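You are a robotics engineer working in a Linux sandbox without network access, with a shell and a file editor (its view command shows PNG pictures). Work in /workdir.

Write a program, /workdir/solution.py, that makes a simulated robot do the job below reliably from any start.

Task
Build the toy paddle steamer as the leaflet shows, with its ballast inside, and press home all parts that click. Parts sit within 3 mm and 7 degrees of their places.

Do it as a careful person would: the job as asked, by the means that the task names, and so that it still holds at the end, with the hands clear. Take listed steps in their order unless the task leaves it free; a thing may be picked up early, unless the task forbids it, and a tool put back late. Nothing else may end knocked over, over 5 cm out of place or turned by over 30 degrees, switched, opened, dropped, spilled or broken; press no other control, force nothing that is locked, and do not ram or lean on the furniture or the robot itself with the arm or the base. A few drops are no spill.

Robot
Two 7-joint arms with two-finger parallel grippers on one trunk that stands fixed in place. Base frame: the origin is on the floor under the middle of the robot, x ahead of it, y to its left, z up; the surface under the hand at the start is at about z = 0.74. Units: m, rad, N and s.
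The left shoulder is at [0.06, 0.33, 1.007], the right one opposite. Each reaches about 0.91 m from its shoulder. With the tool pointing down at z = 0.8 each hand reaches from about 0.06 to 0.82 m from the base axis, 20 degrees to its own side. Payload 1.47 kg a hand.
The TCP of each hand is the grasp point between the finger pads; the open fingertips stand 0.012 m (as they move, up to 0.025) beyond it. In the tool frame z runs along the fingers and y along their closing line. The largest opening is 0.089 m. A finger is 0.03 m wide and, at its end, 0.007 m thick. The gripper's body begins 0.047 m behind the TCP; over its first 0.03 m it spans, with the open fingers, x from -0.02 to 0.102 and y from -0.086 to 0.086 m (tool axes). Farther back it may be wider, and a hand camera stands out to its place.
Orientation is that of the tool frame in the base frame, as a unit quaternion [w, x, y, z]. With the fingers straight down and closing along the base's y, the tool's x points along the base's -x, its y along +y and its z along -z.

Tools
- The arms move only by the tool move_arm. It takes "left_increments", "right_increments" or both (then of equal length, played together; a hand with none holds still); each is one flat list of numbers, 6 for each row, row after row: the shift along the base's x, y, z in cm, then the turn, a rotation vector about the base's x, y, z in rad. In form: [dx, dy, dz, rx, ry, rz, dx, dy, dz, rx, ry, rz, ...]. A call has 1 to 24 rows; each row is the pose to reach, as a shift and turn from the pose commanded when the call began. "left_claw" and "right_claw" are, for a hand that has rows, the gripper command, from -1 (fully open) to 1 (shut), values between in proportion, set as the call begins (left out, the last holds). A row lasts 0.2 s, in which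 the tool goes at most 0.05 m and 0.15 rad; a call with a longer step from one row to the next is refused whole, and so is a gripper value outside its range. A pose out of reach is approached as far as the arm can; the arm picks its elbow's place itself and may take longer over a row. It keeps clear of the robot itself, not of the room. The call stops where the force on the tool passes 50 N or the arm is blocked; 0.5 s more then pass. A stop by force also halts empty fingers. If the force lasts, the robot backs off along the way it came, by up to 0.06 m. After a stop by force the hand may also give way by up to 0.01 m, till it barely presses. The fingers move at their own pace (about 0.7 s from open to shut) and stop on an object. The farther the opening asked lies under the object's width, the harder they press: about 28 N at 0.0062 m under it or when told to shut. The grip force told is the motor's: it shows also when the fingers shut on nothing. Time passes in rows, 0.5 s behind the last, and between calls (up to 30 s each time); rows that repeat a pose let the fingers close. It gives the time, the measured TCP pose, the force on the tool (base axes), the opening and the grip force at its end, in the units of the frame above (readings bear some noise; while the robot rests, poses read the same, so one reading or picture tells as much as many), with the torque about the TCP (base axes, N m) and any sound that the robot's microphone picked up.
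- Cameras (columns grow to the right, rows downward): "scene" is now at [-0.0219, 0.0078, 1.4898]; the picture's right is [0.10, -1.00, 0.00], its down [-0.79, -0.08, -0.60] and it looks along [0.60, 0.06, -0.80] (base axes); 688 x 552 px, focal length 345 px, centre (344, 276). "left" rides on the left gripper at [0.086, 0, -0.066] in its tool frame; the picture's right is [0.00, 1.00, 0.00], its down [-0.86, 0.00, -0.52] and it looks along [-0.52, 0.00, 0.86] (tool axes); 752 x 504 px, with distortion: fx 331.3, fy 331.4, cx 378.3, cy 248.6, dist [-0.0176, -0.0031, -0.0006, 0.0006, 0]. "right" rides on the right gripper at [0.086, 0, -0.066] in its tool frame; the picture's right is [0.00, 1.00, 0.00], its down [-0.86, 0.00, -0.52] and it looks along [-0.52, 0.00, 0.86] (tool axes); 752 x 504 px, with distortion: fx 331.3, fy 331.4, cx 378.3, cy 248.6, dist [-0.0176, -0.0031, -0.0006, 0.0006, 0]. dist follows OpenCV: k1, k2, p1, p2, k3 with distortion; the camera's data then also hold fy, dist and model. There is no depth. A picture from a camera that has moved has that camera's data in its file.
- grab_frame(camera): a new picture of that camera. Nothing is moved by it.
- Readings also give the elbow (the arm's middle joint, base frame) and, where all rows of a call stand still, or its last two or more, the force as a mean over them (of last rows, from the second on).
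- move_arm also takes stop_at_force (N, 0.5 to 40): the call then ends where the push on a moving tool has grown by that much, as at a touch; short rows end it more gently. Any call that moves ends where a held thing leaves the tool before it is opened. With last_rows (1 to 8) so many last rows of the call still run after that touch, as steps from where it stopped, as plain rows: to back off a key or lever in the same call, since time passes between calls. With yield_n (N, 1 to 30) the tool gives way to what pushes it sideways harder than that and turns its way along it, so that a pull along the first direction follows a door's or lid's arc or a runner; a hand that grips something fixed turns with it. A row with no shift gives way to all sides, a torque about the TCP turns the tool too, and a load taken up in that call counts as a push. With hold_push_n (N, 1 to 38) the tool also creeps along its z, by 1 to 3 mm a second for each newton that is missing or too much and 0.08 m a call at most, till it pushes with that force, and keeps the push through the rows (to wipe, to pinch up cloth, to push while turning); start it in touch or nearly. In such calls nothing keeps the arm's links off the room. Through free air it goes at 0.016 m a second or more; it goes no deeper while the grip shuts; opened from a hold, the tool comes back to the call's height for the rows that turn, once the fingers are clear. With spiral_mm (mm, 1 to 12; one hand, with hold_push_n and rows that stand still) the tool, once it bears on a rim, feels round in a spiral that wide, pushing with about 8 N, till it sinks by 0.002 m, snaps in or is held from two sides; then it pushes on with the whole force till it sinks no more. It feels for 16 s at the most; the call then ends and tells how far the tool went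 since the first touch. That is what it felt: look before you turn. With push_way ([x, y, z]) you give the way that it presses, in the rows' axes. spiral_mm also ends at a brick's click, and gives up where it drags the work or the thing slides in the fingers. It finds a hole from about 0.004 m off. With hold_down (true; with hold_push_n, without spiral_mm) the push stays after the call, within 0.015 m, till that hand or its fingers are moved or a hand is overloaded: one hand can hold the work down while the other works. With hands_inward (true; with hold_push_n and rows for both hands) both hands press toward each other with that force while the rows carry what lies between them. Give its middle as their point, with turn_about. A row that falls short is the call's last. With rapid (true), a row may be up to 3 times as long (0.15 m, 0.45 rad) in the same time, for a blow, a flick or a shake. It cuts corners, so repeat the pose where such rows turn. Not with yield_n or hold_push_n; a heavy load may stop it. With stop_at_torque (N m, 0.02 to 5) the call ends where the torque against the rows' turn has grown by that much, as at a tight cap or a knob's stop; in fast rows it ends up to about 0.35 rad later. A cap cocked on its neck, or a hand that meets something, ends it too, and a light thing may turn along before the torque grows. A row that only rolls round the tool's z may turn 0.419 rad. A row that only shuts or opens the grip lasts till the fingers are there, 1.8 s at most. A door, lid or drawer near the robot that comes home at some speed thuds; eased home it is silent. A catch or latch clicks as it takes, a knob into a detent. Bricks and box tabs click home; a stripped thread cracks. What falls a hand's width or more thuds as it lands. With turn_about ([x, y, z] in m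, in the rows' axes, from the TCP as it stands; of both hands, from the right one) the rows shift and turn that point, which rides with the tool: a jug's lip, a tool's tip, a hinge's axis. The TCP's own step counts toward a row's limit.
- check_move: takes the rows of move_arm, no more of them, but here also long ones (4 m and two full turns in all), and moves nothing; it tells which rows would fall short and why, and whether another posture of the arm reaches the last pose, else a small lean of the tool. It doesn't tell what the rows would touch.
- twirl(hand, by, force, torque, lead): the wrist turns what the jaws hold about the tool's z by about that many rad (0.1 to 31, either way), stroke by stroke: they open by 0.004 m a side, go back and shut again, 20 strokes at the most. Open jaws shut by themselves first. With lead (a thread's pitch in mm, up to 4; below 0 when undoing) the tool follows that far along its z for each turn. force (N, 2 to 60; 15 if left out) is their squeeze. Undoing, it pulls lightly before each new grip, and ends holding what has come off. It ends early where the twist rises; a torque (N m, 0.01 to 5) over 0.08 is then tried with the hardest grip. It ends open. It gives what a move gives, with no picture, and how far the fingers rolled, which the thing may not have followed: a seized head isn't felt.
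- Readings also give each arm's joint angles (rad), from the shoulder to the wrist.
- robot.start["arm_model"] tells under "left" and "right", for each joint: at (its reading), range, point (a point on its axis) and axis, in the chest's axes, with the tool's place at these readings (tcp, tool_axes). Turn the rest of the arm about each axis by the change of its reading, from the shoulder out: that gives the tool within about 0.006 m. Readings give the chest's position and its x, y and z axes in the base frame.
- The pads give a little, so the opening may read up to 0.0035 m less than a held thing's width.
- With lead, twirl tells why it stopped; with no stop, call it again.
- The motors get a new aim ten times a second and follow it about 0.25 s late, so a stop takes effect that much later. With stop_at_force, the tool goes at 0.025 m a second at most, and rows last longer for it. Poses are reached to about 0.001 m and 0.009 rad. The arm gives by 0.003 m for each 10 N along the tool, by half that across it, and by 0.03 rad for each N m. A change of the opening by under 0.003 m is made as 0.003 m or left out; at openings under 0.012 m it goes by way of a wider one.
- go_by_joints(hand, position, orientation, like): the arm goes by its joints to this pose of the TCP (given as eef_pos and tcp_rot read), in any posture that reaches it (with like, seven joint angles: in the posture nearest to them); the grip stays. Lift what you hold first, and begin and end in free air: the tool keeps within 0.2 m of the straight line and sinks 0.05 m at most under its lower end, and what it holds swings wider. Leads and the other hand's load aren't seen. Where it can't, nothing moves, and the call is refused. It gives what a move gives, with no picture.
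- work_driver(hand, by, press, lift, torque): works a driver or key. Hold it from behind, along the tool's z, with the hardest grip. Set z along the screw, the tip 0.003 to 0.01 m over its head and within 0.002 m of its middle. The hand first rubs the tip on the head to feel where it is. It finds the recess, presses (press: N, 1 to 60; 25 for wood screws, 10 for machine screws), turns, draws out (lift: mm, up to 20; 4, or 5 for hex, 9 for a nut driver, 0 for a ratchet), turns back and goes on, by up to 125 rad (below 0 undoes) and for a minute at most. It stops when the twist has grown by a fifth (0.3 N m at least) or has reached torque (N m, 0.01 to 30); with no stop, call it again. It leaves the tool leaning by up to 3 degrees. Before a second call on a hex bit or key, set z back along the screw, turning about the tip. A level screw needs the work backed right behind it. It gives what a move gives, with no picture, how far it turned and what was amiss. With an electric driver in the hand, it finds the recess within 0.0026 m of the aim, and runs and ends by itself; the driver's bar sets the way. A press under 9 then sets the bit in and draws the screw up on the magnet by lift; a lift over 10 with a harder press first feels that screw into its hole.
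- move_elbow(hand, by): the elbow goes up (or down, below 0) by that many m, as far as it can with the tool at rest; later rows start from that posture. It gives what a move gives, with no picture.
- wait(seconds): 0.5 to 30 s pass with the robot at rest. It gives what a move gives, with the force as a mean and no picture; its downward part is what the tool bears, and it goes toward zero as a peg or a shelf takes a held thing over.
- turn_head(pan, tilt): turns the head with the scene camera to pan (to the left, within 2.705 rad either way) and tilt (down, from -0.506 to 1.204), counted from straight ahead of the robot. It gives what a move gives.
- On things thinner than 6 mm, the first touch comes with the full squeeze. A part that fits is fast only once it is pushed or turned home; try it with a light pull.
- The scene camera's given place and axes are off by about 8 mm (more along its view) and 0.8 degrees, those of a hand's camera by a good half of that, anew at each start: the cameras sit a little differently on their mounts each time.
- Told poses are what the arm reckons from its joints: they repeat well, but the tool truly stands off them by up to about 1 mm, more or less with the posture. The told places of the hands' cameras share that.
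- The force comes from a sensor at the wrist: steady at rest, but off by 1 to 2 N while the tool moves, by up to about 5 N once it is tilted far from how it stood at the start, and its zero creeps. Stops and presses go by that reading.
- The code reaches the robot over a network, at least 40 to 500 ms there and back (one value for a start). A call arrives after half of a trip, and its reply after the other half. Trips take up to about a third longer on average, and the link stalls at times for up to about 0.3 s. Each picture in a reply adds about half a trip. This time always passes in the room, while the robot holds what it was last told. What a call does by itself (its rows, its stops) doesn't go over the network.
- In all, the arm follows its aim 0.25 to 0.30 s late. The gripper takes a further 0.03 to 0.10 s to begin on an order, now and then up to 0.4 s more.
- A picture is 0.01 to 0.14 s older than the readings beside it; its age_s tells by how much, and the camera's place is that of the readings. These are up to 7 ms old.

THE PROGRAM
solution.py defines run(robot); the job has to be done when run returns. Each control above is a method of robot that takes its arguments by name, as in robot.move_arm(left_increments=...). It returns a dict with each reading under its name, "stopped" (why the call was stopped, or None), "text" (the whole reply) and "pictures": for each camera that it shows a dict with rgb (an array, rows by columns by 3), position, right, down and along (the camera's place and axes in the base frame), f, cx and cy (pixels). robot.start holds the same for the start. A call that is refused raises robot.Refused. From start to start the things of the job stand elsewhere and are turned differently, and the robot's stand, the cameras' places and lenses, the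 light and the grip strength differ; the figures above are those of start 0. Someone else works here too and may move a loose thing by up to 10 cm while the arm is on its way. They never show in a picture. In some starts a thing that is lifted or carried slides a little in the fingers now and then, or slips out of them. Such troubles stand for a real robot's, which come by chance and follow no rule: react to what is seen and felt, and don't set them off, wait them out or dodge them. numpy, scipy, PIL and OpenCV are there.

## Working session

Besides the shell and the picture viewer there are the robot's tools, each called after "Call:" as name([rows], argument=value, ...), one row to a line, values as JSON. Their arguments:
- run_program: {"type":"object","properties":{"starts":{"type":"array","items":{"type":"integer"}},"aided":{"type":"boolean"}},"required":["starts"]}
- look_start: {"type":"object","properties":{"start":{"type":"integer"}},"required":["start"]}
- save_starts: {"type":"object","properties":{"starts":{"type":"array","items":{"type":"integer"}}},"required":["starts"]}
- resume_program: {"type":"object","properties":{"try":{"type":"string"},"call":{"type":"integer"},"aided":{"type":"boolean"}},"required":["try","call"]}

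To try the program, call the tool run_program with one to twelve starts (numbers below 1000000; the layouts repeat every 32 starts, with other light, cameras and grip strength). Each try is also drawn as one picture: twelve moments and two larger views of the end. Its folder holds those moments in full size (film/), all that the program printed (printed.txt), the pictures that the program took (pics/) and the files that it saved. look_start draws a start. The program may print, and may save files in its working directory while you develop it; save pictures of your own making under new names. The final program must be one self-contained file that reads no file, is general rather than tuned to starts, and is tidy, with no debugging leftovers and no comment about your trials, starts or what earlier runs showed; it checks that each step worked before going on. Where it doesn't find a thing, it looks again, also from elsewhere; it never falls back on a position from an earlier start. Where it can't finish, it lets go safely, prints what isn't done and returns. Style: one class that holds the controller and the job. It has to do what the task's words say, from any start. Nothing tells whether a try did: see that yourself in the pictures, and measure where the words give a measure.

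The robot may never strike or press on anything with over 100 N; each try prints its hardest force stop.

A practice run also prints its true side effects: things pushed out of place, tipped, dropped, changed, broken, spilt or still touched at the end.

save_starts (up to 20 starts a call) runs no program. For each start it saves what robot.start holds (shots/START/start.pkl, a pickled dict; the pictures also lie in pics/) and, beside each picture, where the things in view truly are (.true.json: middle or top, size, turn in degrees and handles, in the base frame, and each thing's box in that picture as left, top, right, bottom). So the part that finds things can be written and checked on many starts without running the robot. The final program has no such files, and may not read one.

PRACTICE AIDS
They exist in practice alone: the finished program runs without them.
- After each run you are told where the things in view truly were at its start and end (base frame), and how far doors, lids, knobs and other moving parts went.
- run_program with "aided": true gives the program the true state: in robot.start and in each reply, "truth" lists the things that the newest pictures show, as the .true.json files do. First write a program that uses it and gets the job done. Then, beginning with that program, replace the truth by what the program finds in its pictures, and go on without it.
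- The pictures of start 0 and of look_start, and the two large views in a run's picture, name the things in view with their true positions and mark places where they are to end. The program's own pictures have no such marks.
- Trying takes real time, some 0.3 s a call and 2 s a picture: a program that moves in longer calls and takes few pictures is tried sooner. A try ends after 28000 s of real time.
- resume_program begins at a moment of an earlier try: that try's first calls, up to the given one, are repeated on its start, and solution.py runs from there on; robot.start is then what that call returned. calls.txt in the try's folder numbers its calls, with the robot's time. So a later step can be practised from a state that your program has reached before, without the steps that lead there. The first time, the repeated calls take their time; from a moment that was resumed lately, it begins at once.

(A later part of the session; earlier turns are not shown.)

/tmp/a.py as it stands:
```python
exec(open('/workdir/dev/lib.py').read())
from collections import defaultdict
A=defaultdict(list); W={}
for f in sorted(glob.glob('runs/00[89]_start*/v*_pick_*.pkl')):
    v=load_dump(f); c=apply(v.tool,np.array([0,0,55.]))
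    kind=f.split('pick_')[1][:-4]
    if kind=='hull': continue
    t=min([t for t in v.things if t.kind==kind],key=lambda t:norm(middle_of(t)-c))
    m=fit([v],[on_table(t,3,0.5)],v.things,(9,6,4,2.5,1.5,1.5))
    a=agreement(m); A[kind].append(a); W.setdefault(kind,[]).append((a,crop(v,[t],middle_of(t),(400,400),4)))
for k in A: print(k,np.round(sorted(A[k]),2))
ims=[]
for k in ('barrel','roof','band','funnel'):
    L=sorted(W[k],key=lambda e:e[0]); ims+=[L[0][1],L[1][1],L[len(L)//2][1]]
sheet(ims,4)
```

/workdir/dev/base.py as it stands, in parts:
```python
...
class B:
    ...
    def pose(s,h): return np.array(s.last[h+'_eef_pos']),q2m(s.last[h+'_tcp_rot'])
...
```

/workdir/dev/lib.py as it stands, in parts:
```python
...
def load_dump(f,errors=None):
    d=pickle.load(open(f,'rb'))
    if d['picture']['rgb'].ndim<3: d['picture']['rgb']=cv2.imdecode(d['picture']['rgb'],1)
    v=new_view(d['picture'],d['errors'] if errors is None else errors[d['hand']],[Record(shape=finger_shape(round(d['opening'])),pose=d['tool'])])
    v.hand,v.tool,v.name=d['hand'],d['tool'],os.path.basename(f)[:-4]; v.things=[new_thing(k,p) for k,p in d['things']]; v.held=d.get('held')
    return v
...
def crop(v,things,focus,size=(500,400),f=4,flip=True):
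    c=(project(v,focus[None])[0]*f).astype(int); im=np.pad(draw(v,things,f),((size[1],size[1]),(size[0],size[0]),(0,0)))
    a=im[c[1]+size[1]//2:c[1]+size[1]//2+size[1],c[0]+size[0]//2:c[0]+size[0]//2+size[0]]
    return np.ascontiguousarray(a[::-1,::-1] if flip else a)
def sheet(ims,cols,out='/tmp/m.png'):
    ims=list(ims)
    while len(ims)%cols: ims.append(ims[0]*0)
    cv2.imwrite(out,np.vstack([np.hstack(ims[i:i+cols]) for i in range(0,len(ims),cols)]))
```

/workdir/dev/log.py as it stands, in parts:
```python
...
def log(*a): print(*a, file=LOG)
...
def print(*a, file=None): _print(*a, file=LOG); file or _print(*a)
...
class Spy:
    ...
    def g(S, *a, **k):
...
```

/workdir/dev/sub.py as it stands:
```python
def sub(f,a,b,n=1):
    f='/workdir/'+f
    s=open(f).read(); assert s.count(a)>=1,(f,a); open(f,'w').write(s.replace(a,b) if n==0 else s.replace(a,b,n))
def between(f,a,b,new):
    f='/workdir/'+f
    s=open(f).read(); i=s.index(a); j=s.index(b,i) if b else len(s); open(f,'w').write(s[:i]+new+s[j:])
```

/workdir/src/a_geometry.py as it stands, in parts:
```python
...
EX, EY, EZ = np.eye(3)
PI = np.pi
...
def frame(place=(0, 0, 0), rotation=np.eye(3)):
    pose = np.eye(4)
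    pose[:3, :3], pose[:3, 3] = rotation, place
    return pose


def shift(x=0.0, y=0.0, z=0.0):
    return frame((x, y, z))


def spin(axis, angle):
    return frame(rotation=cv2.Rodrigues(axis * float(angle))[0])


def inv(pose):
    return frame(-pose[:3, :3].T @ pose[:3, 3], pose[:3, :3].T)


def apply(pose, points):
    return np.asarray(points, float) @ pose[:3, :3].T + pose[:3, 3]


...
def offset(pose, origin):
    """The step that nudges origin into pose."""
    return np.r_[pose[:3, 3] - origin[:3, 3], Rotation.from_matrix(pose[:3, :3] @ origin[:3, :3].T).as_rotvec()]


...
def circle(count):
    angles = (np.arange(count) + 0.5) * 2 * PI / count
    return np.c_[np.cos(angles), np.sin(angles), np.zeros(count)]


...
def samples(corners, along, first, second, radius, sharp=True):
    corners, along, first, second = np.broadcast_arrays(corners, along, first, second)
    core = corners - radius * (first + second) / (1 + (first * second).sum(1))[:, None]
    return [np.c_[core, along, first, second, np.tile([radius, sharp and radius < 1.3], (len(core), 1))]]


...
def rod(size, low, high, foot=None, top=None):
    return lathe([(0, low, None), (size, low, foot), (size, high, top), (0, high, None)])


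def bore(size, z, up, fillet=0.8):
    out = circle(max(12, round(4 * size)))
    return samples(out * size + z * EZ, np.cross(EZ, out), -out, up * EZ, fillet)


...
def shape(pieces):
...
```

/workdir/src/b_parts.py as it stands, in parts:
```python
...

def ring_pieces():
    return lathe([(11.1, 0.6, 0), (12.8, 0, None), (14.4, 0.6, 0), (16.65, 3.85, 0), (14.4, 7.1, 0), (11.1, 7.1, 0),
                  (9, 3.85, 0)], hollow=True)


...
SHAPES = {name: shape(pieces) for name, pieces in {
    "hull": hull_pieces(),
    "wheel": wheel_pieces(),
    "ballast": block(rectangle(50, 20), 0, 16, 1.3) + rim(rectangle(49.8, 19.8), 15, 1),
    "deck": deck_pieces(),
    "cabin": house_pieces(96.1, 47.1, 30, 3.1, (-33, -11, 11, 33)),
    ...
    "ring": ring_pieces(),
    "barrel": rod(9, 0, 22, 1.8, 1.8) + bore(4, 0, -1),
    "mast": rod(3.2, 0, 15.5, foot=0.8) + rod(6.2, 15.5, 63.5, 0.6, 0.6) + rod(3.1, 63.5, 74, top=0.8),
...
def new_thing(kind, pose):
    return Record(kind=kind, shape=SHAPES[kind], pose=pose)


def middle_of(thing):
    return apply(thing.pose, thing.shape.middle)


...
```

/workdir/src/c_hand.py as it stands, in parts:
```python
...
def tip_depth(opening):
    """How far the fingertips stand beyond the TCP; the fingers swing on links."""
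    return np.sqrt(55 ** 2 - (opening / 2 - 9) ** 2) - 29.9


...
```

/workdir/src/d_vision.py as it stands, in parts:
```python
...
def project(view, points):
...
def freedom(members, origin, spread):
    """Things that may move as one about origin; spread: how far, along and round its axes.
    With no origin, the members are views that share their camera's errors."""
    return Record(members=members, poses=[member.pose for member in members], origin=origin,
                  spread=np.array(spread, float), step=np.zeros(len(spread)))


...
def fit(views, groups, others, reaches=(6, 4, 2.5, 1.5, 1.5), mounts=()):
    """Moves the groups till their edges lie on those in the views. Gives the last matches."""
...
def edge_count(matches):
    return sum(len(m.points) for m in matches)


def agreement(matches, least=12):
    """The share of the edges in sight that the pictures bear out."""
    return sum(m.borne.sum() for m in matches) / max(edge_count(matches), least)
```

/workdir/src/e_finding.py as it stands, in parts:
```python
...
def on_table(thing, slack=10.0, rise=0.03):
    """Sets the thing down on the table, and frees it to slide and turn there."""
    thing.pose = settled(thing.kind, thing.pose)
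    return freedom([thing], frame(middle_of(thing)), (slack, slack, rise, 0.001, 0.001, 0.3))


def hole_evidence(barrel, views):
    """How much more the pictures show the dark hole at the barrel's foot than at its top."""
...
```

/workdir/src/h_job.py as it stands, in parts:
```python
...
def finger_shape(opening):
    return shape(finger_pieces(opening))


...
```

View /tmp/m.png

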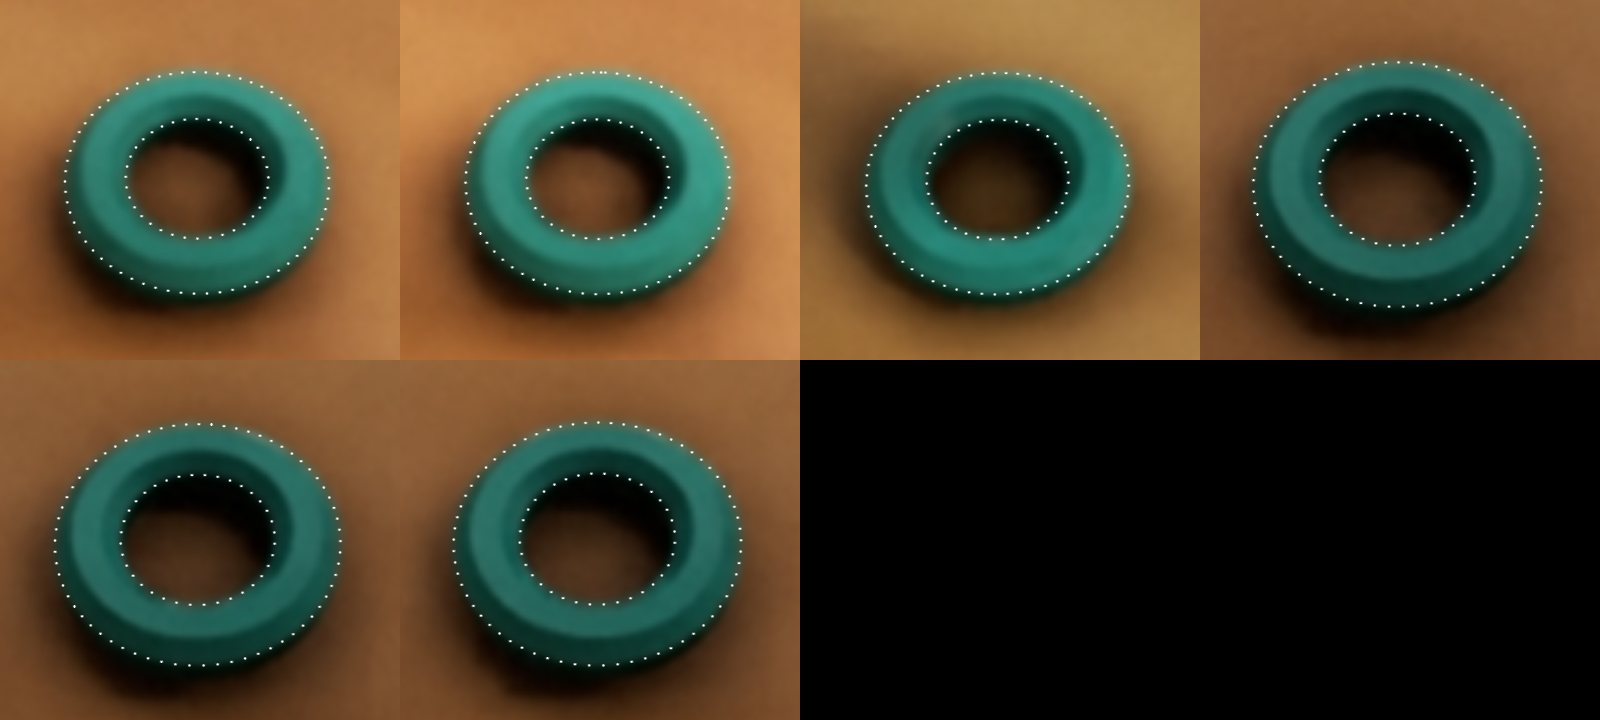

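```bash
cd /workdir; sed -i "s/    if kind=='hull': continue/    kind=kind.replace('_',' ')\n    if kind=='hull': continue/" /tmp/a.py; python /tmp/a.py
```

```text
ballast [0.67 0.77 0.77 0.83 0.83 0.84 0.87 0.89 0.91 0.93]
wheel [0.76 0.79 0.8  0.8  0.8  0.8  0.85 0.87 0.88 0.88]
deck [0.8  0.81 0.85 0.87 0.87 0.87 0.88 0.89 0.91 0.92]
cabin [0.92 0.93 0.95 0.96 0.97 0.97 0.97 0.99 0.99 1.  ]
sun deck [0.77 0.8  0.8  0.8  0.8  0.82 0.82 0.82 0.82 0.83 0.84 0.89 0.93 0.94]
funnel [0.73 0.74 0.76 0.76 0.78 0.78 0.78 0.79 0.8  0.83 0.84 0.84 0.85 0.86 0.86 0.87 0.88 0.89 0.9  0.91 0.92 0.93 0.95 0.95 0.96]
band [0.69 0.69 0.8  0.81 0.82 0.84 0.86 0.86 0.86 0.87 0.87 0.88 0.88]
wheelhouse [0.83 0.88 0.88 0.9  0.92]
roof [0.47 0.66 0.72 0.79 0.82 0.82 0.89 0.89]
ring [0.98 0.99 1.  ]
barrel [0.48 0.84 0.85 0.86 0.86 0.87 0.87 0.89 0.89 0.91]
mast [0.76 0.77]
lamp [0.88 0.92]
```

View /tmp/m.png

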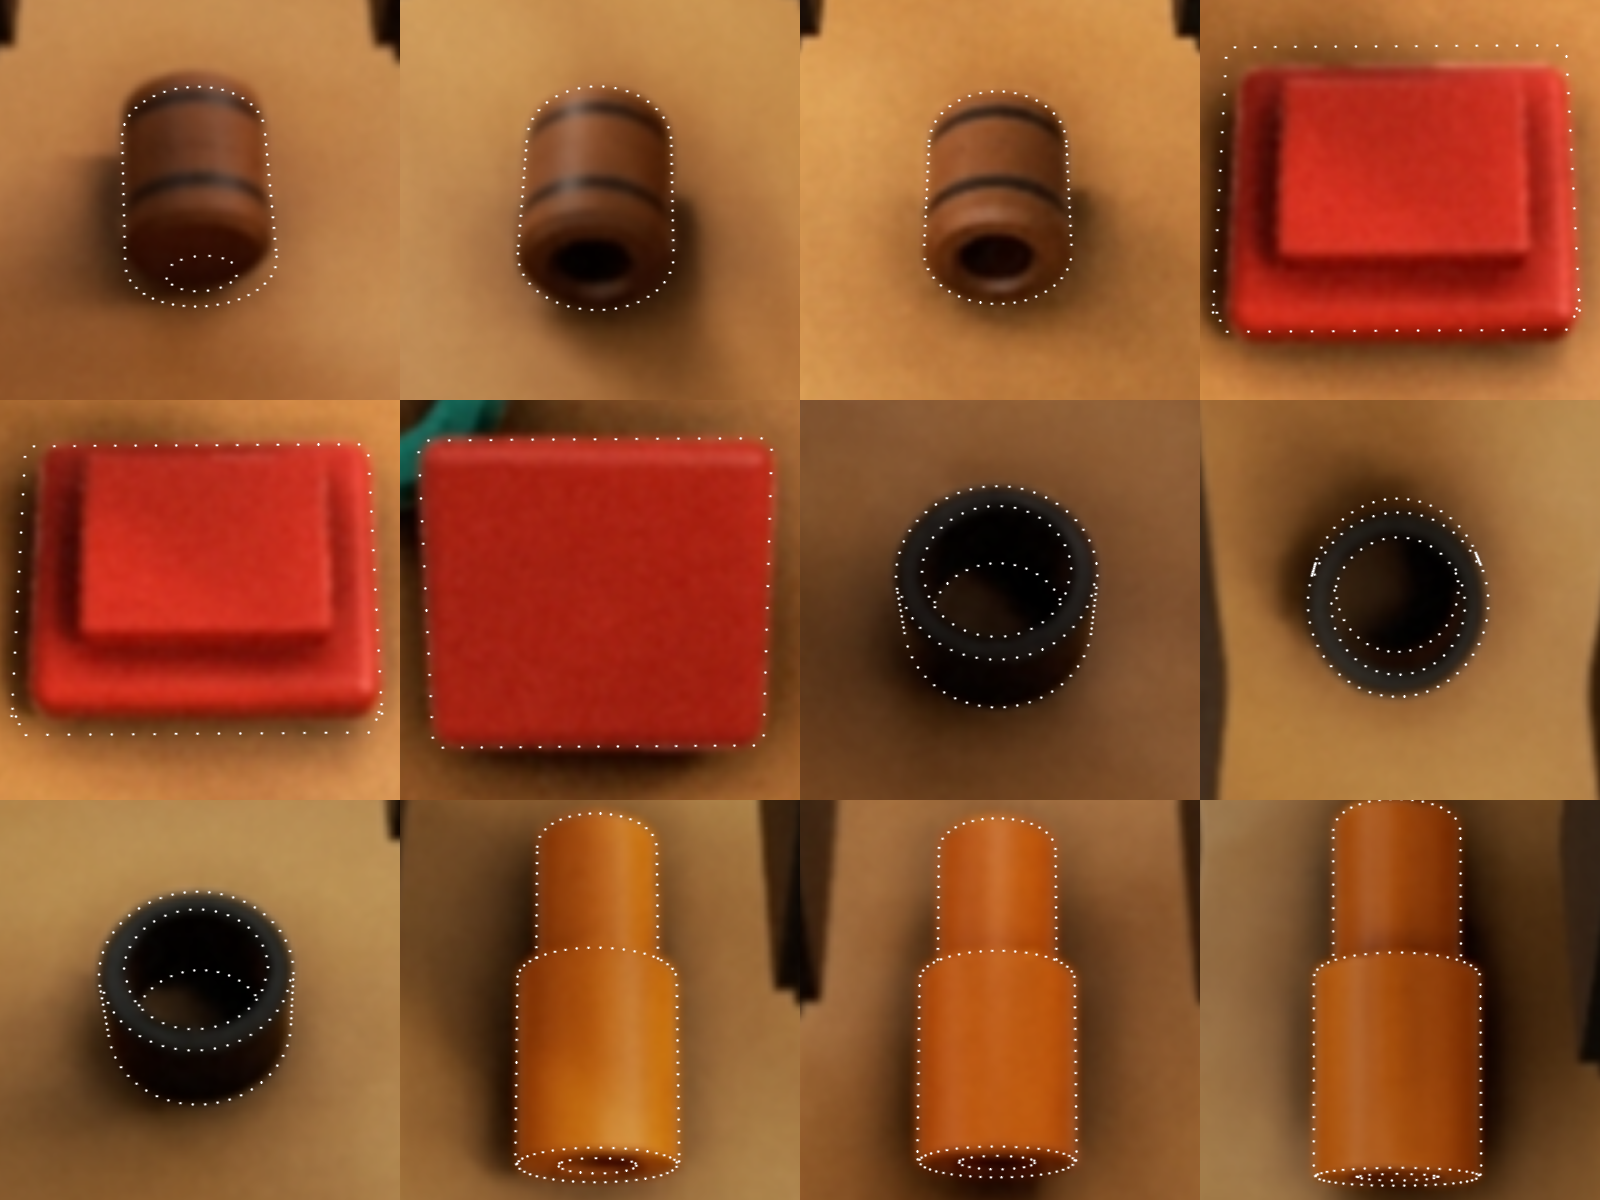

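```bash
cd /workdir; cat > /tmp/a.py <<'E'
exec(open('/workdir/dev/lib.py').read())
ims=[]
for f in sorted(glob.glob('runs/00[89]_start*/v*_pick_barrel.pkl')+glob.glob('runs/00[89]_start*/v*_pick_roof.pkl')):
    v=load_dump(f); c=apply(v.tool,np.array([0,0,55.]))
    kind=f.split('pick_')[1][:-4]
    t=min([t for t in v.things if t.kind==kind],key=lambda t:norm(middle_of(t)-c))
    m=fit([v],[on_table(t,3,0.5)],v.things,(9,6,4,2.5,1.5,1.5))
    print(f[5:],round(agreement(m),2),round(hole_evidence(t,[v]),2) if kind=='barrel' else '', t.pose[2,:3].round(2))
E
python /tmp/a.py; grep -v "^  boat\|^  held\|  picked\|snap$" runs/009_start2/log.txt | sed 's/ clock.*//' | awk '/roof/{p=1} p' | cut -c1-170 | head -40
```

```text
009_start0/v0330_pick_roof.pkl 0.89  [-0. -0.  1.]
009_start0/v0440_pick_barrel.pkl 0.48 0.21 [-1. -0.  0.]
009_start0/v0456_pick_barrel.pkl 0.84 -0.56 [-1.  0.  0.]
009_start0/v0508_pick_barrel.pkl 0.89 -0.55 [-1.  0.  0.]
009_start0/v0560_pick_barrel.pkl 0.85 -0.52 [-1.  0.  0.]
009_start0/v0612_pick_barrel.pkl 0.89 -0.52 [-1.  0.  0.]
009_start1/v0405_pick_roof.pkl 0.79  [-0.  0.  1.]
009_start1/v0504_pick_barrel.pkl 0.91 0.34 [-1. -0. -0.]
009_start1/v0526_pick_barrel.pkl 0.86 0.36 [-1.  0. -0.]
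009_start1/v0543_pick_barrel.pkl 0.87 0.25 [-0. -0.  1.]
009_start2/v0355_pick_roof.pkl 0.89  [-0. -0.  1.]
009_start2/v0402_pick_roof.pkl 0.82  [ 0. -0.  1.]
009_start2/v0448_pick_roof.pkl 0.47  [0. 0. 1.]
009_start2/v0477_pick_roof.pkl 0.66  [-0.  0.  1.]
009_start3/v0384_pick_roof.pkl 0.82  [-0.  0.  1.]
009_start3/v0453_pick_barrel.pkl 0.86 0.3 [-1. -0.  0.]
009_start3/v0476_pick_barrel.pkl 0.87 -0.43 [-1. -0.  0.]
009_start4/v0360_pick_roof.pkl 0.72  [ 0. -0.  1.]
  things deck:0.86 sun deck:0.65 wheel:0.69 cabin:0.81 wheelhouse:0.79 roof:0.84 ring:0.79 lamp:0.85 funnel:0.84 funnel:0.80 mast:0.82 ballast:0.69 band:0.78 band:0.71 ba
== [50] ballast -> ballast left cost 2.2 w50 tilt 0/0 at [471. 232.]
  [66] F4 stop [ 0.4 -0.1  1.2 -0.4 -0.1 -0.2] f [ 0.3 -0.3  0.1] open 0.0 [ 0.2  1.8 -0.2  0.8  0.8]
  seated [-0.1  0.1  0.1  0.3 -1.  -0.1] 0.99 no click
== [69] wheel -> paddle wheel left cost 1.3 w27.6 tilt 20/25 at [526. 360.]
  [83] F4 free [ 0.1  0.1  0.7  0.1 -0.1 -0.1] f [ 0.1  0.1 -0.5] open -0.4 [0.1 1.9 0.3 1.  0.1]
  seated [  0.    0.3   0.  -10.7  -3.7   0.2] 0.88 no click
== [86] deck -> main deck left cost 3.3 w40 tilt 0/0 at [752. 211.]
Setback: the deck is not where it was.
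  things sun deck:0.00 cabin:0.00 wheelhouse:0.00 roof:0.81 lamp:0.90 funnel:0.77 funnel:0.00 mast:0.00 band:0.00 barrel:0.00 deck:0.85 barrel:0.76 ring:0.83 band:0.75 mi
== [107] deck -> main deck left cost 2.8 w40 tilt 0/0 at [717. 129.]
  [122] F4 stop [ 0.6  0.2  1.7  0.3 -0.   0. ] f [-0.2  0.   0.7] open 0.0 [ 0.3  1.8 -0.2  0.8 -0.7]
  push grip CLICK 5/2@1.6 11/2@1.5 15/4@1.2 20/7@0.7 1/1@0.7
  seated [ 0.  -0.1  0.3  0.2  0.   0. ] 0.78 CLICK
== [130] cabin -> long cabin left cost 1.5 w47.2 tilt 20/20 at [583. 530.]
  [144] F4 stop [ 0.6 -0.4  1.5  0.2 -0.1 -0.2] f [0.4 0.2 0.8] open 0.1 [ 0.2  1.5 -0.4  1.2 -0.6]
  push grip CLICK 6/2@1.4 12/2@1.3 17/4@1.2 23/4@1.0 24/4@0.2 1/1@0.4
  seated [ 0.1 -0.1  0.2  0.2 -0.   0. ] 0.96 CLICK
== [153] sun deck -> sun deck left cost 1.6 w54 tilt 0/0 at [454. 473.]
  [168] F4 stop [ 0.2 -0.2  1.4 -0.1 -0.1  0.1] f [0.3 0.1 1.1] open -0.5 [ 0.3  1.8 -0.2  0.9 -0.7]
  push grip CLICK 5/1@1.3 12/4@1.2 16/2@1.1 22/4@0.8 24/4@0.5 26/4@-0.4 1/1@-0.2
  seated [0.  0.  0.3 0.3 0.1 0.1] 0.83 CLICK
== [178] funnel -> aft funnel left cost 3.3 w21.1 tilt 20/70 at [ 531. -125.]
  [194] F4 stop [-0.1 -0.6  1.7 -0.1 -0.2 -0.4] f [ 0.1 -0.2  1.5] open -0.3 [ 1.2  2.3 -2.8  0.2 -2.1]
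  push grip CLICK 6/1@1.4 11/2@0.3 2/1@0.6
  seated [ 0.  -0.2  0.2  0.2  0.3  0. ] 0.81 CLICK
== [200] funnel -> fore funnel left cost 4.6 w21.1 tilt 20/70 at [784.  56.]
  [216] F4 stop [-0.1 -0.3  1.7  0.1 -0.   0. ] f [0.4 0.2 2.1] open -0.3 [-0.1  1.6 -1.   1.5 -0.7]
  push grip CLICK 6/0@1.4 12/2@-0.0 4/0@0.1
  seated [-0.1  0.   0.2  0.   0.2 -0. ] 0.73 CLICK
== [222] band -> fore band left cost 1.1 w23.6 tilt 0/0 at [412. 134.]
  [239] F4 stop [ 0.1  0.   0.1  0.1 -0.1 -0.2] f [-0.4 -0.2  1.2] open -0.4 [ 0.3  1.8 -0.2  0.9 -0.5]
  push grip none 6/2@-0.2 11/3@-0.2 16/4@-0.3 21/4@-0.4 25/5@-0.7 26/3@-0.7 24/1@-0.7 22/1@-4.2 0/0@-4.0
  seated [ 0.3  0.1 -0.1  0.2  0.1  0. ] 0.81 no click
      [267] move_arm stopped in row 2 (left hand): the force on the tool passed its limit at 51 N (the readings are from after the stop) 
  push TIPS none 8/2@-0.0 13/3@-0.3 19/4@-0.0 24/5@-0.1 27/5@-0.2 32/4@-0.3 37/6@-0.4 41/4@-0.4 45/6@-0.5 49/5@-0.6 4/1@0.8 3/1@0.5
== [269] band -> aft band left cost 1.1 w23.6 tilt 0/0 at [544. -47.]
  [284] F4 free [ 0.1 -0.1 -0.8  0.  -0.   0.2] f [0.2 0.4 5.5] open -0.4 [ 0.4  1.9 -0.2  0.9 -0.8]
  push grip none 12/4@-0.8 16/3@-0.9 22/4@-1.1 22/3@-4.4 5/0@-4.2
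  seated [ 0.3  0.1 -0.3  0.1  0.2 -0. ] 0.70 no click
```

```bash
cd /workdir; cat > dev/t_dims.py <<'E'
exec(open('/workdir/dev/lib.py').read())
from scipy.optimize import minimize
def hoops(zs,r):
    out=circle(36)
    return sum((samples(out*r+z*EZ,np.cross(EZ,out),out,out,0) for z in zs),[])
def barrel(p):
    return rod(p[0],0,22,p[1],p[1])+bore(p[5],0,-1)+bore(p[5],22,1)[:0]+hoops([11-p[2]-p[3],11-p[2]+p[3],11+p[2]-p[3],11+p[2]+p[3]],p[4])
kind='barrel'; V=[]
for f in sorted(glob.glob('runs/00[89]_start*/v*pick_barrel.pkl')):
    v=load_dump(f); c=apply(v.tool,np.array([0,0,55.]))
    t=min([t for t in v.things if t.kind==kind],key=lambda t:norm(middle_of(t)-c))
    if 'v0440' in f: continue
    if hole_evidence(t,[v])<0: t.pose=t.pose@shift(z=22)@spin(EX,PI)
    V.append((v,t))
def cost(p,make,verbose=False):
    S=shape(make(p)); tot=0; ag=[]
    for v,t in V:
        u=Record(kind=kind,shape=S,pose=t.pose)
        m=fit([v],[freedom([u],frame(middle_of(u)),(3,3,.3,.001,.001,.1))],[],(3,2,1.5))
        a=m[0]; e=((project(v,apply(u.pose,a.points))-a.pixels)*a.ways).sum(1)
        tot+=np.mean(np.where(a.trust>0,np.minimum(e**2,2),2)); ag.append(agreement(m))
    if verbose: print(np.round(ag,2))
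    return tot/len(V)
p0=np.array([9,1.8,6,.7,9.1,4]); print(cost(p0,barrel,True))
r=minimize(cost,p0,args=(barrel,),method='Nelder-Mead',options=dict(maxfev=200,initial_simplex=p0+np.r_[np.zeros((1,6)),.3*np.eye(6)]))
print(r.x,cost(r.x,barrel,True))
S=shape(barrel(r.x)); ims=[]
for v,t in V[:9][::2]:
    u=Record(kind=kind,shape=S,pose=t.pose); fit([v],[freedom([u],frame(middle_of(u)),(3,3,.3,.001,.001,.1))],[],(4,2.5,1.5))
    ims.append(crop(v,[u],middle_of(u),(300,400),6))
sheet(ims,5)
E
python dev/t_dims.py
```

```text
[0.78 0.79 0.77 0.75 0.82 0.8  0.72 0.86 0.83]
0.4672704841431197
[0.82 0.85 0.84 0.82 0.87 0.84 0.78 0.88 0.86]
[8.96 1.74 6.11 1.2  9.28 3.32] 0.3130079833852175
```

View /tmp/m.png

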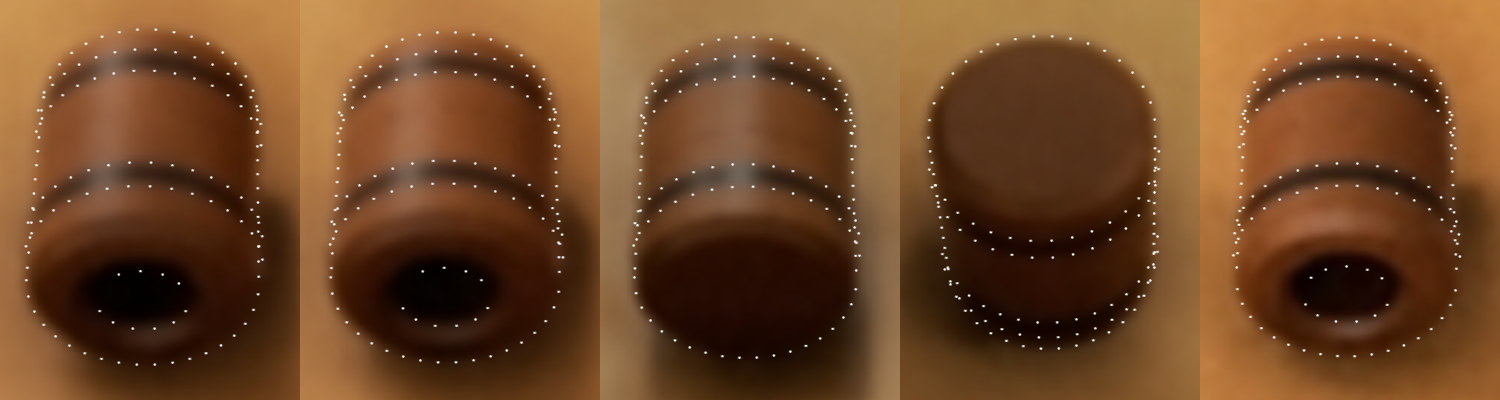

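```bash
cd /workdir; python - <<'E'
exec(open('dev/sub.py').read())
sub('src/b_parts.py','''def ring_pieces():''','''def barrel_pieces():
    out = circle(24)
    hoops = [samples(9.2 * out + z * EZ, np.cross(EZ, out), out, out, 0)[0] for z in (3.8, 6, 16, 18.2)]
    return rod(9, 0, 22, 1.8, 1.8) + bore(4, 0, -1) + hoops


def ring_pieces():''')
sub('src/b_parts.py','"barrel": rod(9, 0, 22, 1.8, 1.8) + bore(4, 0, -1),','"barrel": barrel_pieces(),')
E
cat > dev/t_held.py <<'E'
exec(open('/workdir/dev/lib.py').read())
ims=[]
def classes(v,extra):
    kind,in_tool,width=v.held
    r=Record(**vars(v)); r.pose=inv(v.tool)@v.pose; r.screens=[Record(shape=finger_shape(round(width)+extra),pose=np.eye(4))]
    pads=shift(z=tip_depth(width)-6); out=[]
    for starts,spread,reaches in (([(0,0,0)],(0.7,0.3,0.5,0.006,0.012,0.006),(4,3,2,1.5,1.5)),
            (list(product((0,-4,4),(0,3,7),(0,))),(3,0.3,3,0.006,0.012,0.006),(9,7,5,3,2,1.5,1.5)),
            (list(product((0,-4,4),(0,3,7),(0,-.15,.15))),(3,0.3,3,0.006,0.1,0.006),(9,7,5,3,2,1.5,1.5))):
        F=[]
        for x,z,sw in starts:
            p=new_thing(kind,shift(x,0,z)@pads@spin(EY,sw)@inv(pads)@in_tool)
            m=fit([r],[freedom([p],pads,spread)],[],reaches); F.append((agreement(m),p,edge_count(m)))
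        out.append(max(F,key=lambda e:e[0]))
    return r,out
for f in sorted(glob.glob(sys.argv[1])):
    v=load_dump(f)
    if int(f.split('/v')[1][:4])-2 in [int(g.split('/v')[1][:4]) for g in glob.glob(os.path.dirname(f)+'/v*sight*pkl')]: continue
    r,out=classes(v,int(sys.argv[2]))
    pads=shift(z=tip_depth(v.held[2])-6)
    down=-v.tool[2,:3]
    print(f[5:-4].replace('_sight','').replace('_start',''),f"g{down[0]:.1f}",*[f"| {a:.2f} n{n} "+' '.join(f'{x:.1f}' for x in offset(p.pose@inv(v.held[1])@pads,pads)[[0,2,4]]*(1,1,57)) for a,p,n in out])
    ims.append(crop(r,[max(out,key=lambda e:e[0])[1]],apply(v.held[1],SHAPES[v.held[0]].middle),(400,300),2))
sheet(ims[:12],4)
E
python dev/t_held.py 'runs/00[89]*/v*sight_roof.pkl' 0; echo;  python dev/t_held.py 'runs/00[89]*/v*sight_roof.pkl' 3
```

```text
0090/v0337_roof g0.2 | 0.52 n49 0.5 0.4 -0.1 | 0.80 n50 -2.1 2.6 -0.6 | 0.91 n52 -6.6 7.6 -6.3
0091/v0411_roof g0.2 | 0.42 n56 1.6 1.0 0.1 | 0.69 n47 -1.4 4.3 -0.7 | 0.98 n47 -3.2 6.3 -3.8
0092/v0362_roof g-0.2 | 0.64 n42 0.7 0.1 -0.3 | 0.94 n40 -9.1 6.9 0.4 | 0.98 n46 -3.3 1.3 7.4
0092/v0370_roof g-0.0 | 0.98 n46 0.1 0.3 0.2 | 0.99 n50 -6.4 5.2 -0.2 | 0.98 n46 -0.7 1.1 -0.3
0093/v0390_roof g-0.0 | 0.85 n54 0.3 0.2 -0.3 | 0.93 n54 -0.6 1.3 -0.5 | 0.97 n34 -4.7 5.1 -5.4
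0094/v0366_roof g0.0 | 0.80 n54 -0.2 -0.2 -0.4 | 0.81 n54 -0.0 -0.4 -0.4 | 0.83 n42 -0.5 -0.0 -1.6

0090/v0337_roof g0.2 | 0.53 n82 0.5 0.4 -0.0 | 0.59 n82 -0.3 1.0 -0.2 | 0.85 n80 -6.8 7.9 -6.5
0091/v0411_roof g0.2 | 0.41 n82 1.6 1.0 0.0 | 0.58 n82 -0.5 3.4 -0.5 | 0.83 n66 -3.9 7.0 -4.4
0092/v0362_roof g-0.2 | 0.63 n68 0.7 0.1 -0.2 | 0.79 n68 -9.0 6.8 0.4 | 0.77 n68 -8.2 6.0 2.2
0092/v0370_roof g-0.0 | 0.68 n80 0.2 0.2 0.2 | 0.84 n80 -6.7 5.5 -0.3 | 0.86 n80 -7.0 5.8 -0.9
0093/v0390_roof g-0.0 | 0.73 n80 0.3 0.3 -0.4 | 0.89 n80 -0.5 1.2 -0.5 | 0.90 n80 -0.9 1.6 -1.8
0094/v0366_roof g0.0 | 0.83 n80 -0.2 -0.1 -0.3 | 0.84 n80 -0.1 -0.2 -0.3 | 0.82 n68 -0.4 -0.1 -1.2
```

View /tmp/m.png

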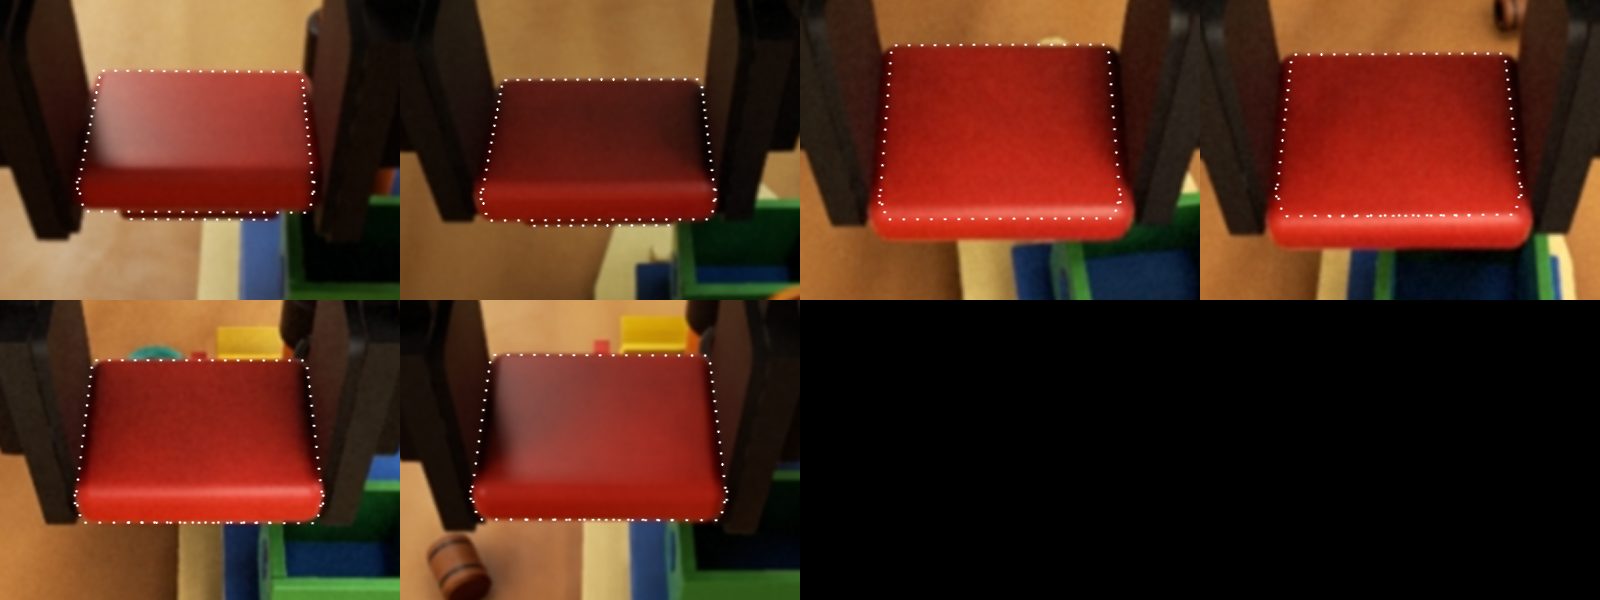

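```bash
cd /workdir; cat > /tmp/a.py <<'E'
import glob,re,numpy as np
for f in sorted(glob.glob('runs/00[89]*/log.txt')):
    cur=None; L=open(f).read().split('\n')
    for i,l in enumerate(L):
        if l.startswith('=='): cur=l
        if l.startswith('  held'):
            v=np.array(l.split('[')[1].split(']')[0].split(),float)
            if np.linalg.norm(v[:3])>1.2 or abs(v[4])>1.2:
                nxt=[m for m in L[i:i+6] if ' F4 ' in m or ' F3 ' in m]
                print(f[5:-8].replace('_start',''),re.sub(r' (left|right) cost \S+','',cur[3:].split(' at ')[0]),'|',l[7:].replace('  ',' '),'|',nxt[0].split(' f ')[0][7:32] if nxt else '')
E
python /tmp/a.py
```

```text
0080 [147] ballast -> ballast w50 tilt 0/0 | [-2.1 -0.  1.5 0. -3.9 0. ] 0.62 other 0.80 [-2.1 1.5 -3.9] |  F4 stop [ 0.2 -0.4  4.9 
0080 [147] ballast -> ballast w50 tilt 0/0 | [-1.3 0.  1.1 0. -0.3 -0. ] 0.71 other 0.73 [-1.3 1.1 -0.3] |  F4 stop [ 0.1  0.   3.6 
0080 [412] funnel -> aft funnel w21.1 tilt 60/44 | [-1.9 -0.2 2.1 -0.1 0.2 0.1] 0.77 other 0.80 [-1.9 2.1 0.2] | 
0081 [51] ballast -> ballast w50 tilt 0/0 | [-2.8 0.1 2.5 -0.1 -4.3 0.1] 0.76 other 0.92 [-2.8 2.5 -4.3] | F4 stop [ 0.6  0.3  3.9 -
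0081 [94] deck -> main deck w40 tilt 0/0 | [-0.9 0.2 5.5 -0.  0.1 -0. ] 0.19 other 0.66 [-0.9 5.5 0.1] |  F4 stop [ 0.5 -0.3  1.9 
0081 [181] funnel -> (90, 0) w21.1 tilt 10/10 | [ 0.8 -0.2 -1.  0. -1.4 -0. ] 0.76 other 0.90 [ 0.8 -1. -1.4] |  F3 stop [-0.2  0.4  1.9 
0081 [197] funnel -> fore funnel w21.1 tilt 20/70 | [-0.1 -0.3 -1.2 -0.  0.8 0.1] 0.75 other 0.77 [-0.1 -1.2 0.8] |  F3 stop [ 0.1 -0.3  2.7 
0081 [289] funnel -> fore funnel w21.1 tilt 30/62 | [ 0.5 0. -0.8 0.  1.4 -0. ] 0.74 other 0.78 [ 0.5 -0.8 1.4] |  F3 stop [ 0.3  0.1  3.  
0082 [50] ballast -> ballast w50 tilt 0/0 | [-1.4 -0.1 0.5 0. -4.1 -0. ] 0.82 other 0.88 [-1.4 0.5 -4.1] | F4 stop [ 0.   0.5  7.2  
0082 [133] sun deck -> sun deck w54 tilt 10/10 | [-1.6 -0.5 -0.2 0. -0.  0.2] 0.85 other 0.86 [-1.6 -0.2 -0. ] |  F4 stop [ 0.4  0.   1.5 
0082 [172] funnel -> aft funnel w21.1 tilt 10/80 | [-0.4 -0.1 -2.1 0. -0.  0.1] 0.74 other 0.88 [-0.4 -2.1 -0. ] |  F4 stop [-0.2  0.2 10.5 
0082 [200] funnel -> fore funnel w21.1 tilt 30/60 | [-0.4 -0.1 1.7 0. -0.7 0. ] 0.78 other 0.80 [-0.4 1.7 -0.7] |  F4 stop [ 0.2  0.7 10.8 
0082 [227] band -> fore band w23.6 tilt 0/0 | [ 0.5 0.3 0.4 0. -1.8 0. ] 0.45 other 0.65 [ 0.5 0.4 -1.8] |  F3 stop [ 0.2  0.4  1.8 
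0082 [259] band -> fore band w23.6 tilt 0/0 | [-0.6 0.3 1.5 -0. -2.6 -0. ] 0.51 other 0.67 [-0.6 1.5 -2.6] |  F3 stop [ 0.3 -0.   1.2 
0087 [67] ballast -> ballast w20 tilt 0/0 | [-2.4 0.6 2.4 -0.1 -2.2 0.1] 0.64 other 0.82 [-2.4 2.4 -2.2] | F4 stop [ 0.5  0.1  3.7  
0090 [215] band -> fore band w23.6 tilt 0/0 | [-2.4 0.3 1.5 -0. -2.3 -0. ] 0.49 other 0.56 [-2.4 1.5 -2.3] |  F4 stop [-0.1 -0.2 17.9 
0090 [326] roof -> roof w42 tilt 10/10 | [-6.6 0.  6.1 0. -5.3 -0. ] 0.56 other 0.70 [-6.6 6.1 -5.2] |  F4 stop [0.2 3.6 0.7 0.1
0090 [436] barrel -> (90, 0) w18 tilt 0/0 | [ 0.1 0.2 -5.9 0. 11.1 0. ] 0.50 other 0.75 [ 0.1 -5.9 11. ] |  F3 stop [ 0.1 -0.2  7.5 
0091 [150] deck -> main deck w40 tilt 0/0 | [-0.4 0.2 6.5 0. -0. -0.1] 0.26 other 0.74 [-0.4 6.5 -0. ] |  F4 stop [ 0.1 -0.3  2.  
0091 [195] sun deck -> sun deck w54 tilt 0/0 | [-1.3 0.2 2.8 -0.1 -0.5 -0.1] 0.77 other 0.86 [-1.3 2.8 -0.5] |  F4 stop [-0.  -0.   1.3 
0091 [291] band -> aft band w23.6 tilt 0/0 | [-1.6 0.2 1.6 -0. -2.4 -0. ] 0.58 other 0.60 [-1.6 1.6 -2.4] |  F4 stop [ 0.4  0.2 17.6 
0091 [332] band -> fore band w23.6 tilt 0/0 | [-0.3 -0.1 1.  0. -2.1 0. ] 0.58 other 0.62 [-0.3 1. -2.1] |  F4 free [ 0.1  0.2 -0.5 
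0091 [401] roof -> roof w42 tilt 10/10 | [-4.7 0.  7. -0. -4.8 -0. ] 0.41 other 0.80 [-4.7 7. -4.8] |  F4 stop [ 0.5  0.3  2.6 
0091 [601] lamp -> mast lamp w16 tilt 0/0 | [-1.5 0.1 2.6 -0.  6.9 -0. ] 0.88 other 0.98 [-1.5 2.6 6.9] |  F4 stop [ 0.5 -1.1  6.1 
0092 [153] sun deck -> sun deck w54 tilt 0/0 | [-1.3 -0.3 -0.4 0. -0.1 0. ] 0.86 other 0.79 [-1.7 -0. -0.3] |  F4 stop [ 0.2 -0.2  1.4 
0092 [351] roof -> roof w42 tilt 10/10 | [-1.1 -0.  0.9 0.1 8.2 -0.1] 0.95 other 0.97 [-1.1 0.9 8.1] |  F4 stop [  3.1 -12.9   5
0092 [351] roof -> roof w42 tilt 10/10 | [-1.6 -0.  1.6 0.1 -0.9 -0.1] 0.95 other 0.96 [-1.6 1.6 -0.9] |  F4 stop [-22.4  -6.9   5
0092 [351] roof -> roof w42 tilt 10/10 | [-5.5 0.  3.1 -0.1 0.4 0.1] 0.98 other 0.98 [-5.5 3.1 0.4] |  F3 stop [-16.4  -8.6   0
0092 [397] roof -> roof w42 tilt 50/50 | [-0.6 -0.1 3.7 0.  7.6 0. ] 0.78 other 0.88 [-0.6 3.7 7.5] |  F3 free [-64.1 105.6  51
0092 [443] roof -> roof w42 tilt 10/10 | [-1.9 -0.  6.5 0.  8.7 -0. ] 0.50 other 0.83 [-1.9 6.5 8.7] |  F3 free [ 0.1 -0.8  0.1 
0092 [443] roof -> roof w42 tilt 10/10 | [ 0.1 -0.1 -0.7 0.1 -9.4 -0.1] 0.48 other 0.85 [ 0.1 -0.7 -9.3] |  F3 free [ 0.1 -0.8  0.1 
0092 [472] roof -> roof w42 tilt 10/10 | [-2.9 -0.  4.1 0.  0.2 -0. ] 0.46 other 0.89 [-2.9 4.1 0.2] |  F3 free [ 0.3  0.2 -0.1 
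0093 [50] hull -> (0, 0) w80 tilt 10/10 | [ 0.2 1.5 -0.4 -0.5 0.2 0.1] 0.94 other 0.84 [ 0.2 -0.4 0.2] | F3 stop [ 0.1 -0.3  4.  -
0093 [65] ballast -> ballast w50 tilt 0/0 | [ 2.  0.1 -2. -0.  5.6 0. ] 0.71 other 0.82 [ 2. -2.  5.5] | F4 stop [-0.  -0.3  8.1  
0093 [102] deck -> main deck w40 tilt 0/0 | [ 0.9 1.3 1.6 -0.2 -0.3 0.2] 0.52 other 0.60 [ 0.9 1.6 -0.3] |  F4 stop [ 0.4  0.2  2.3 
0093 [142] cabin -> long cabin w47.2 tilt 10/10 | [ 0.1 1.6 -1.5 0.3 -0.  0.2] 0.89 other 0.90 [ 0.1 -1.5 -0. ] |  F4 stop [ 0.4 -0.   1.9 
0093 [165] sun deck -> sun deck w54 tilt 10/10 | [ 0.9 1.2 -1.3 0.1 0.1 0.1] 0.83 other 0.84 [ 0.9 -1.3 0.1] |  F4 stop [ 0.3 -0.1  1.6 
0093 [229] funnel -> fore funnel w21.1 tilt 20/70 | [-0.3 1.1 -0.4 0.1 -0.3 0.3] 0.89 other 0.81 [ 0.4 -1. -0.1] |  F4 free [ 0.2  0.4 -0.1 
0093 [296] band -> aft band w23.6 tilt 0/0 | [-0. -0.2 0.6 0. -1.4 -0. ] 0.57 other 0.64 [-0.  0.6 -1.4] |  F4 free [ 0.2 -0.1 -0.2 
0093 [447] barrel -> starboard barrel w18 tilt 10/80 | [ -3.4  1.4  0.3 -0.2 -12.9 -0.3] 0.90 other 0.94 [ -3.4  0.3 -12.8] |  F4 stop [-0.4 -0.6  3.8 
0093 [470] barrel -> port barrel w18 tilt 10/80 | [ -6.3  0.6  1.6 -0.1 -10.4 -0.2] 0.80 other 0.84 [ -6.3  1.6 -10.4] |  F4 stop [-0.3  0.5  5.  
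0093 [553] lamp -> mast lamp w16 tilt 0/0 | [-0.4 0.6 -0.4 -0. -2.8 -0. ] 0.70 other 0.71 [-0.4 -0.4 -2.8] |  F4 stop [ 0.3 -0.3  0.5 
0094 [166] sun deck -> sun deck w54 tilt 10/10 | [-0.5 -0.2 1.3 -0. -4.  0. ] 0.51 other 0.79 [-0.5 1.3 -3.9] |  F4 stop [ 0.2 -0.2  1.3 
0094 [190] funnel -> aft funnel w21.1 tilt 10/80 | [-0.8 -0.4 -0.4 0.  2.9 0.1] 0.84 other 0.92 [-0.8 -0.4 2.9] |  F4 stop [ 0.3  0.2  1.2 
0094 [210] funnel -> (90, 0) w21.1 tilt 0/0 | [ 1. -0.3 -1.7 -0.  0.9 -0.1] 0.90 other 0.90 [ 1. -1.7 0.9] |  F3 stop [ 0.5 -0.   4.1 
0095 [65] ballast -> ballast w50 tilt 0/0 | [-0.5 0.1 0.5 -0. -1.5 0. ] 0.78 other 0.84 [-0.5 0.5 -1.5] | F4 stop [ 0.4 -0.3  6.3  
0095 [302] sun deck -> sun deck w54 tilt 0/0 | [-0.7 0.9 2.9 -0.1 -0.9 0. ] 0.72 other 0.76 [-0.7 2.9 -0.9] |  F3 stop [ 0.  -0.2  1.6 
```

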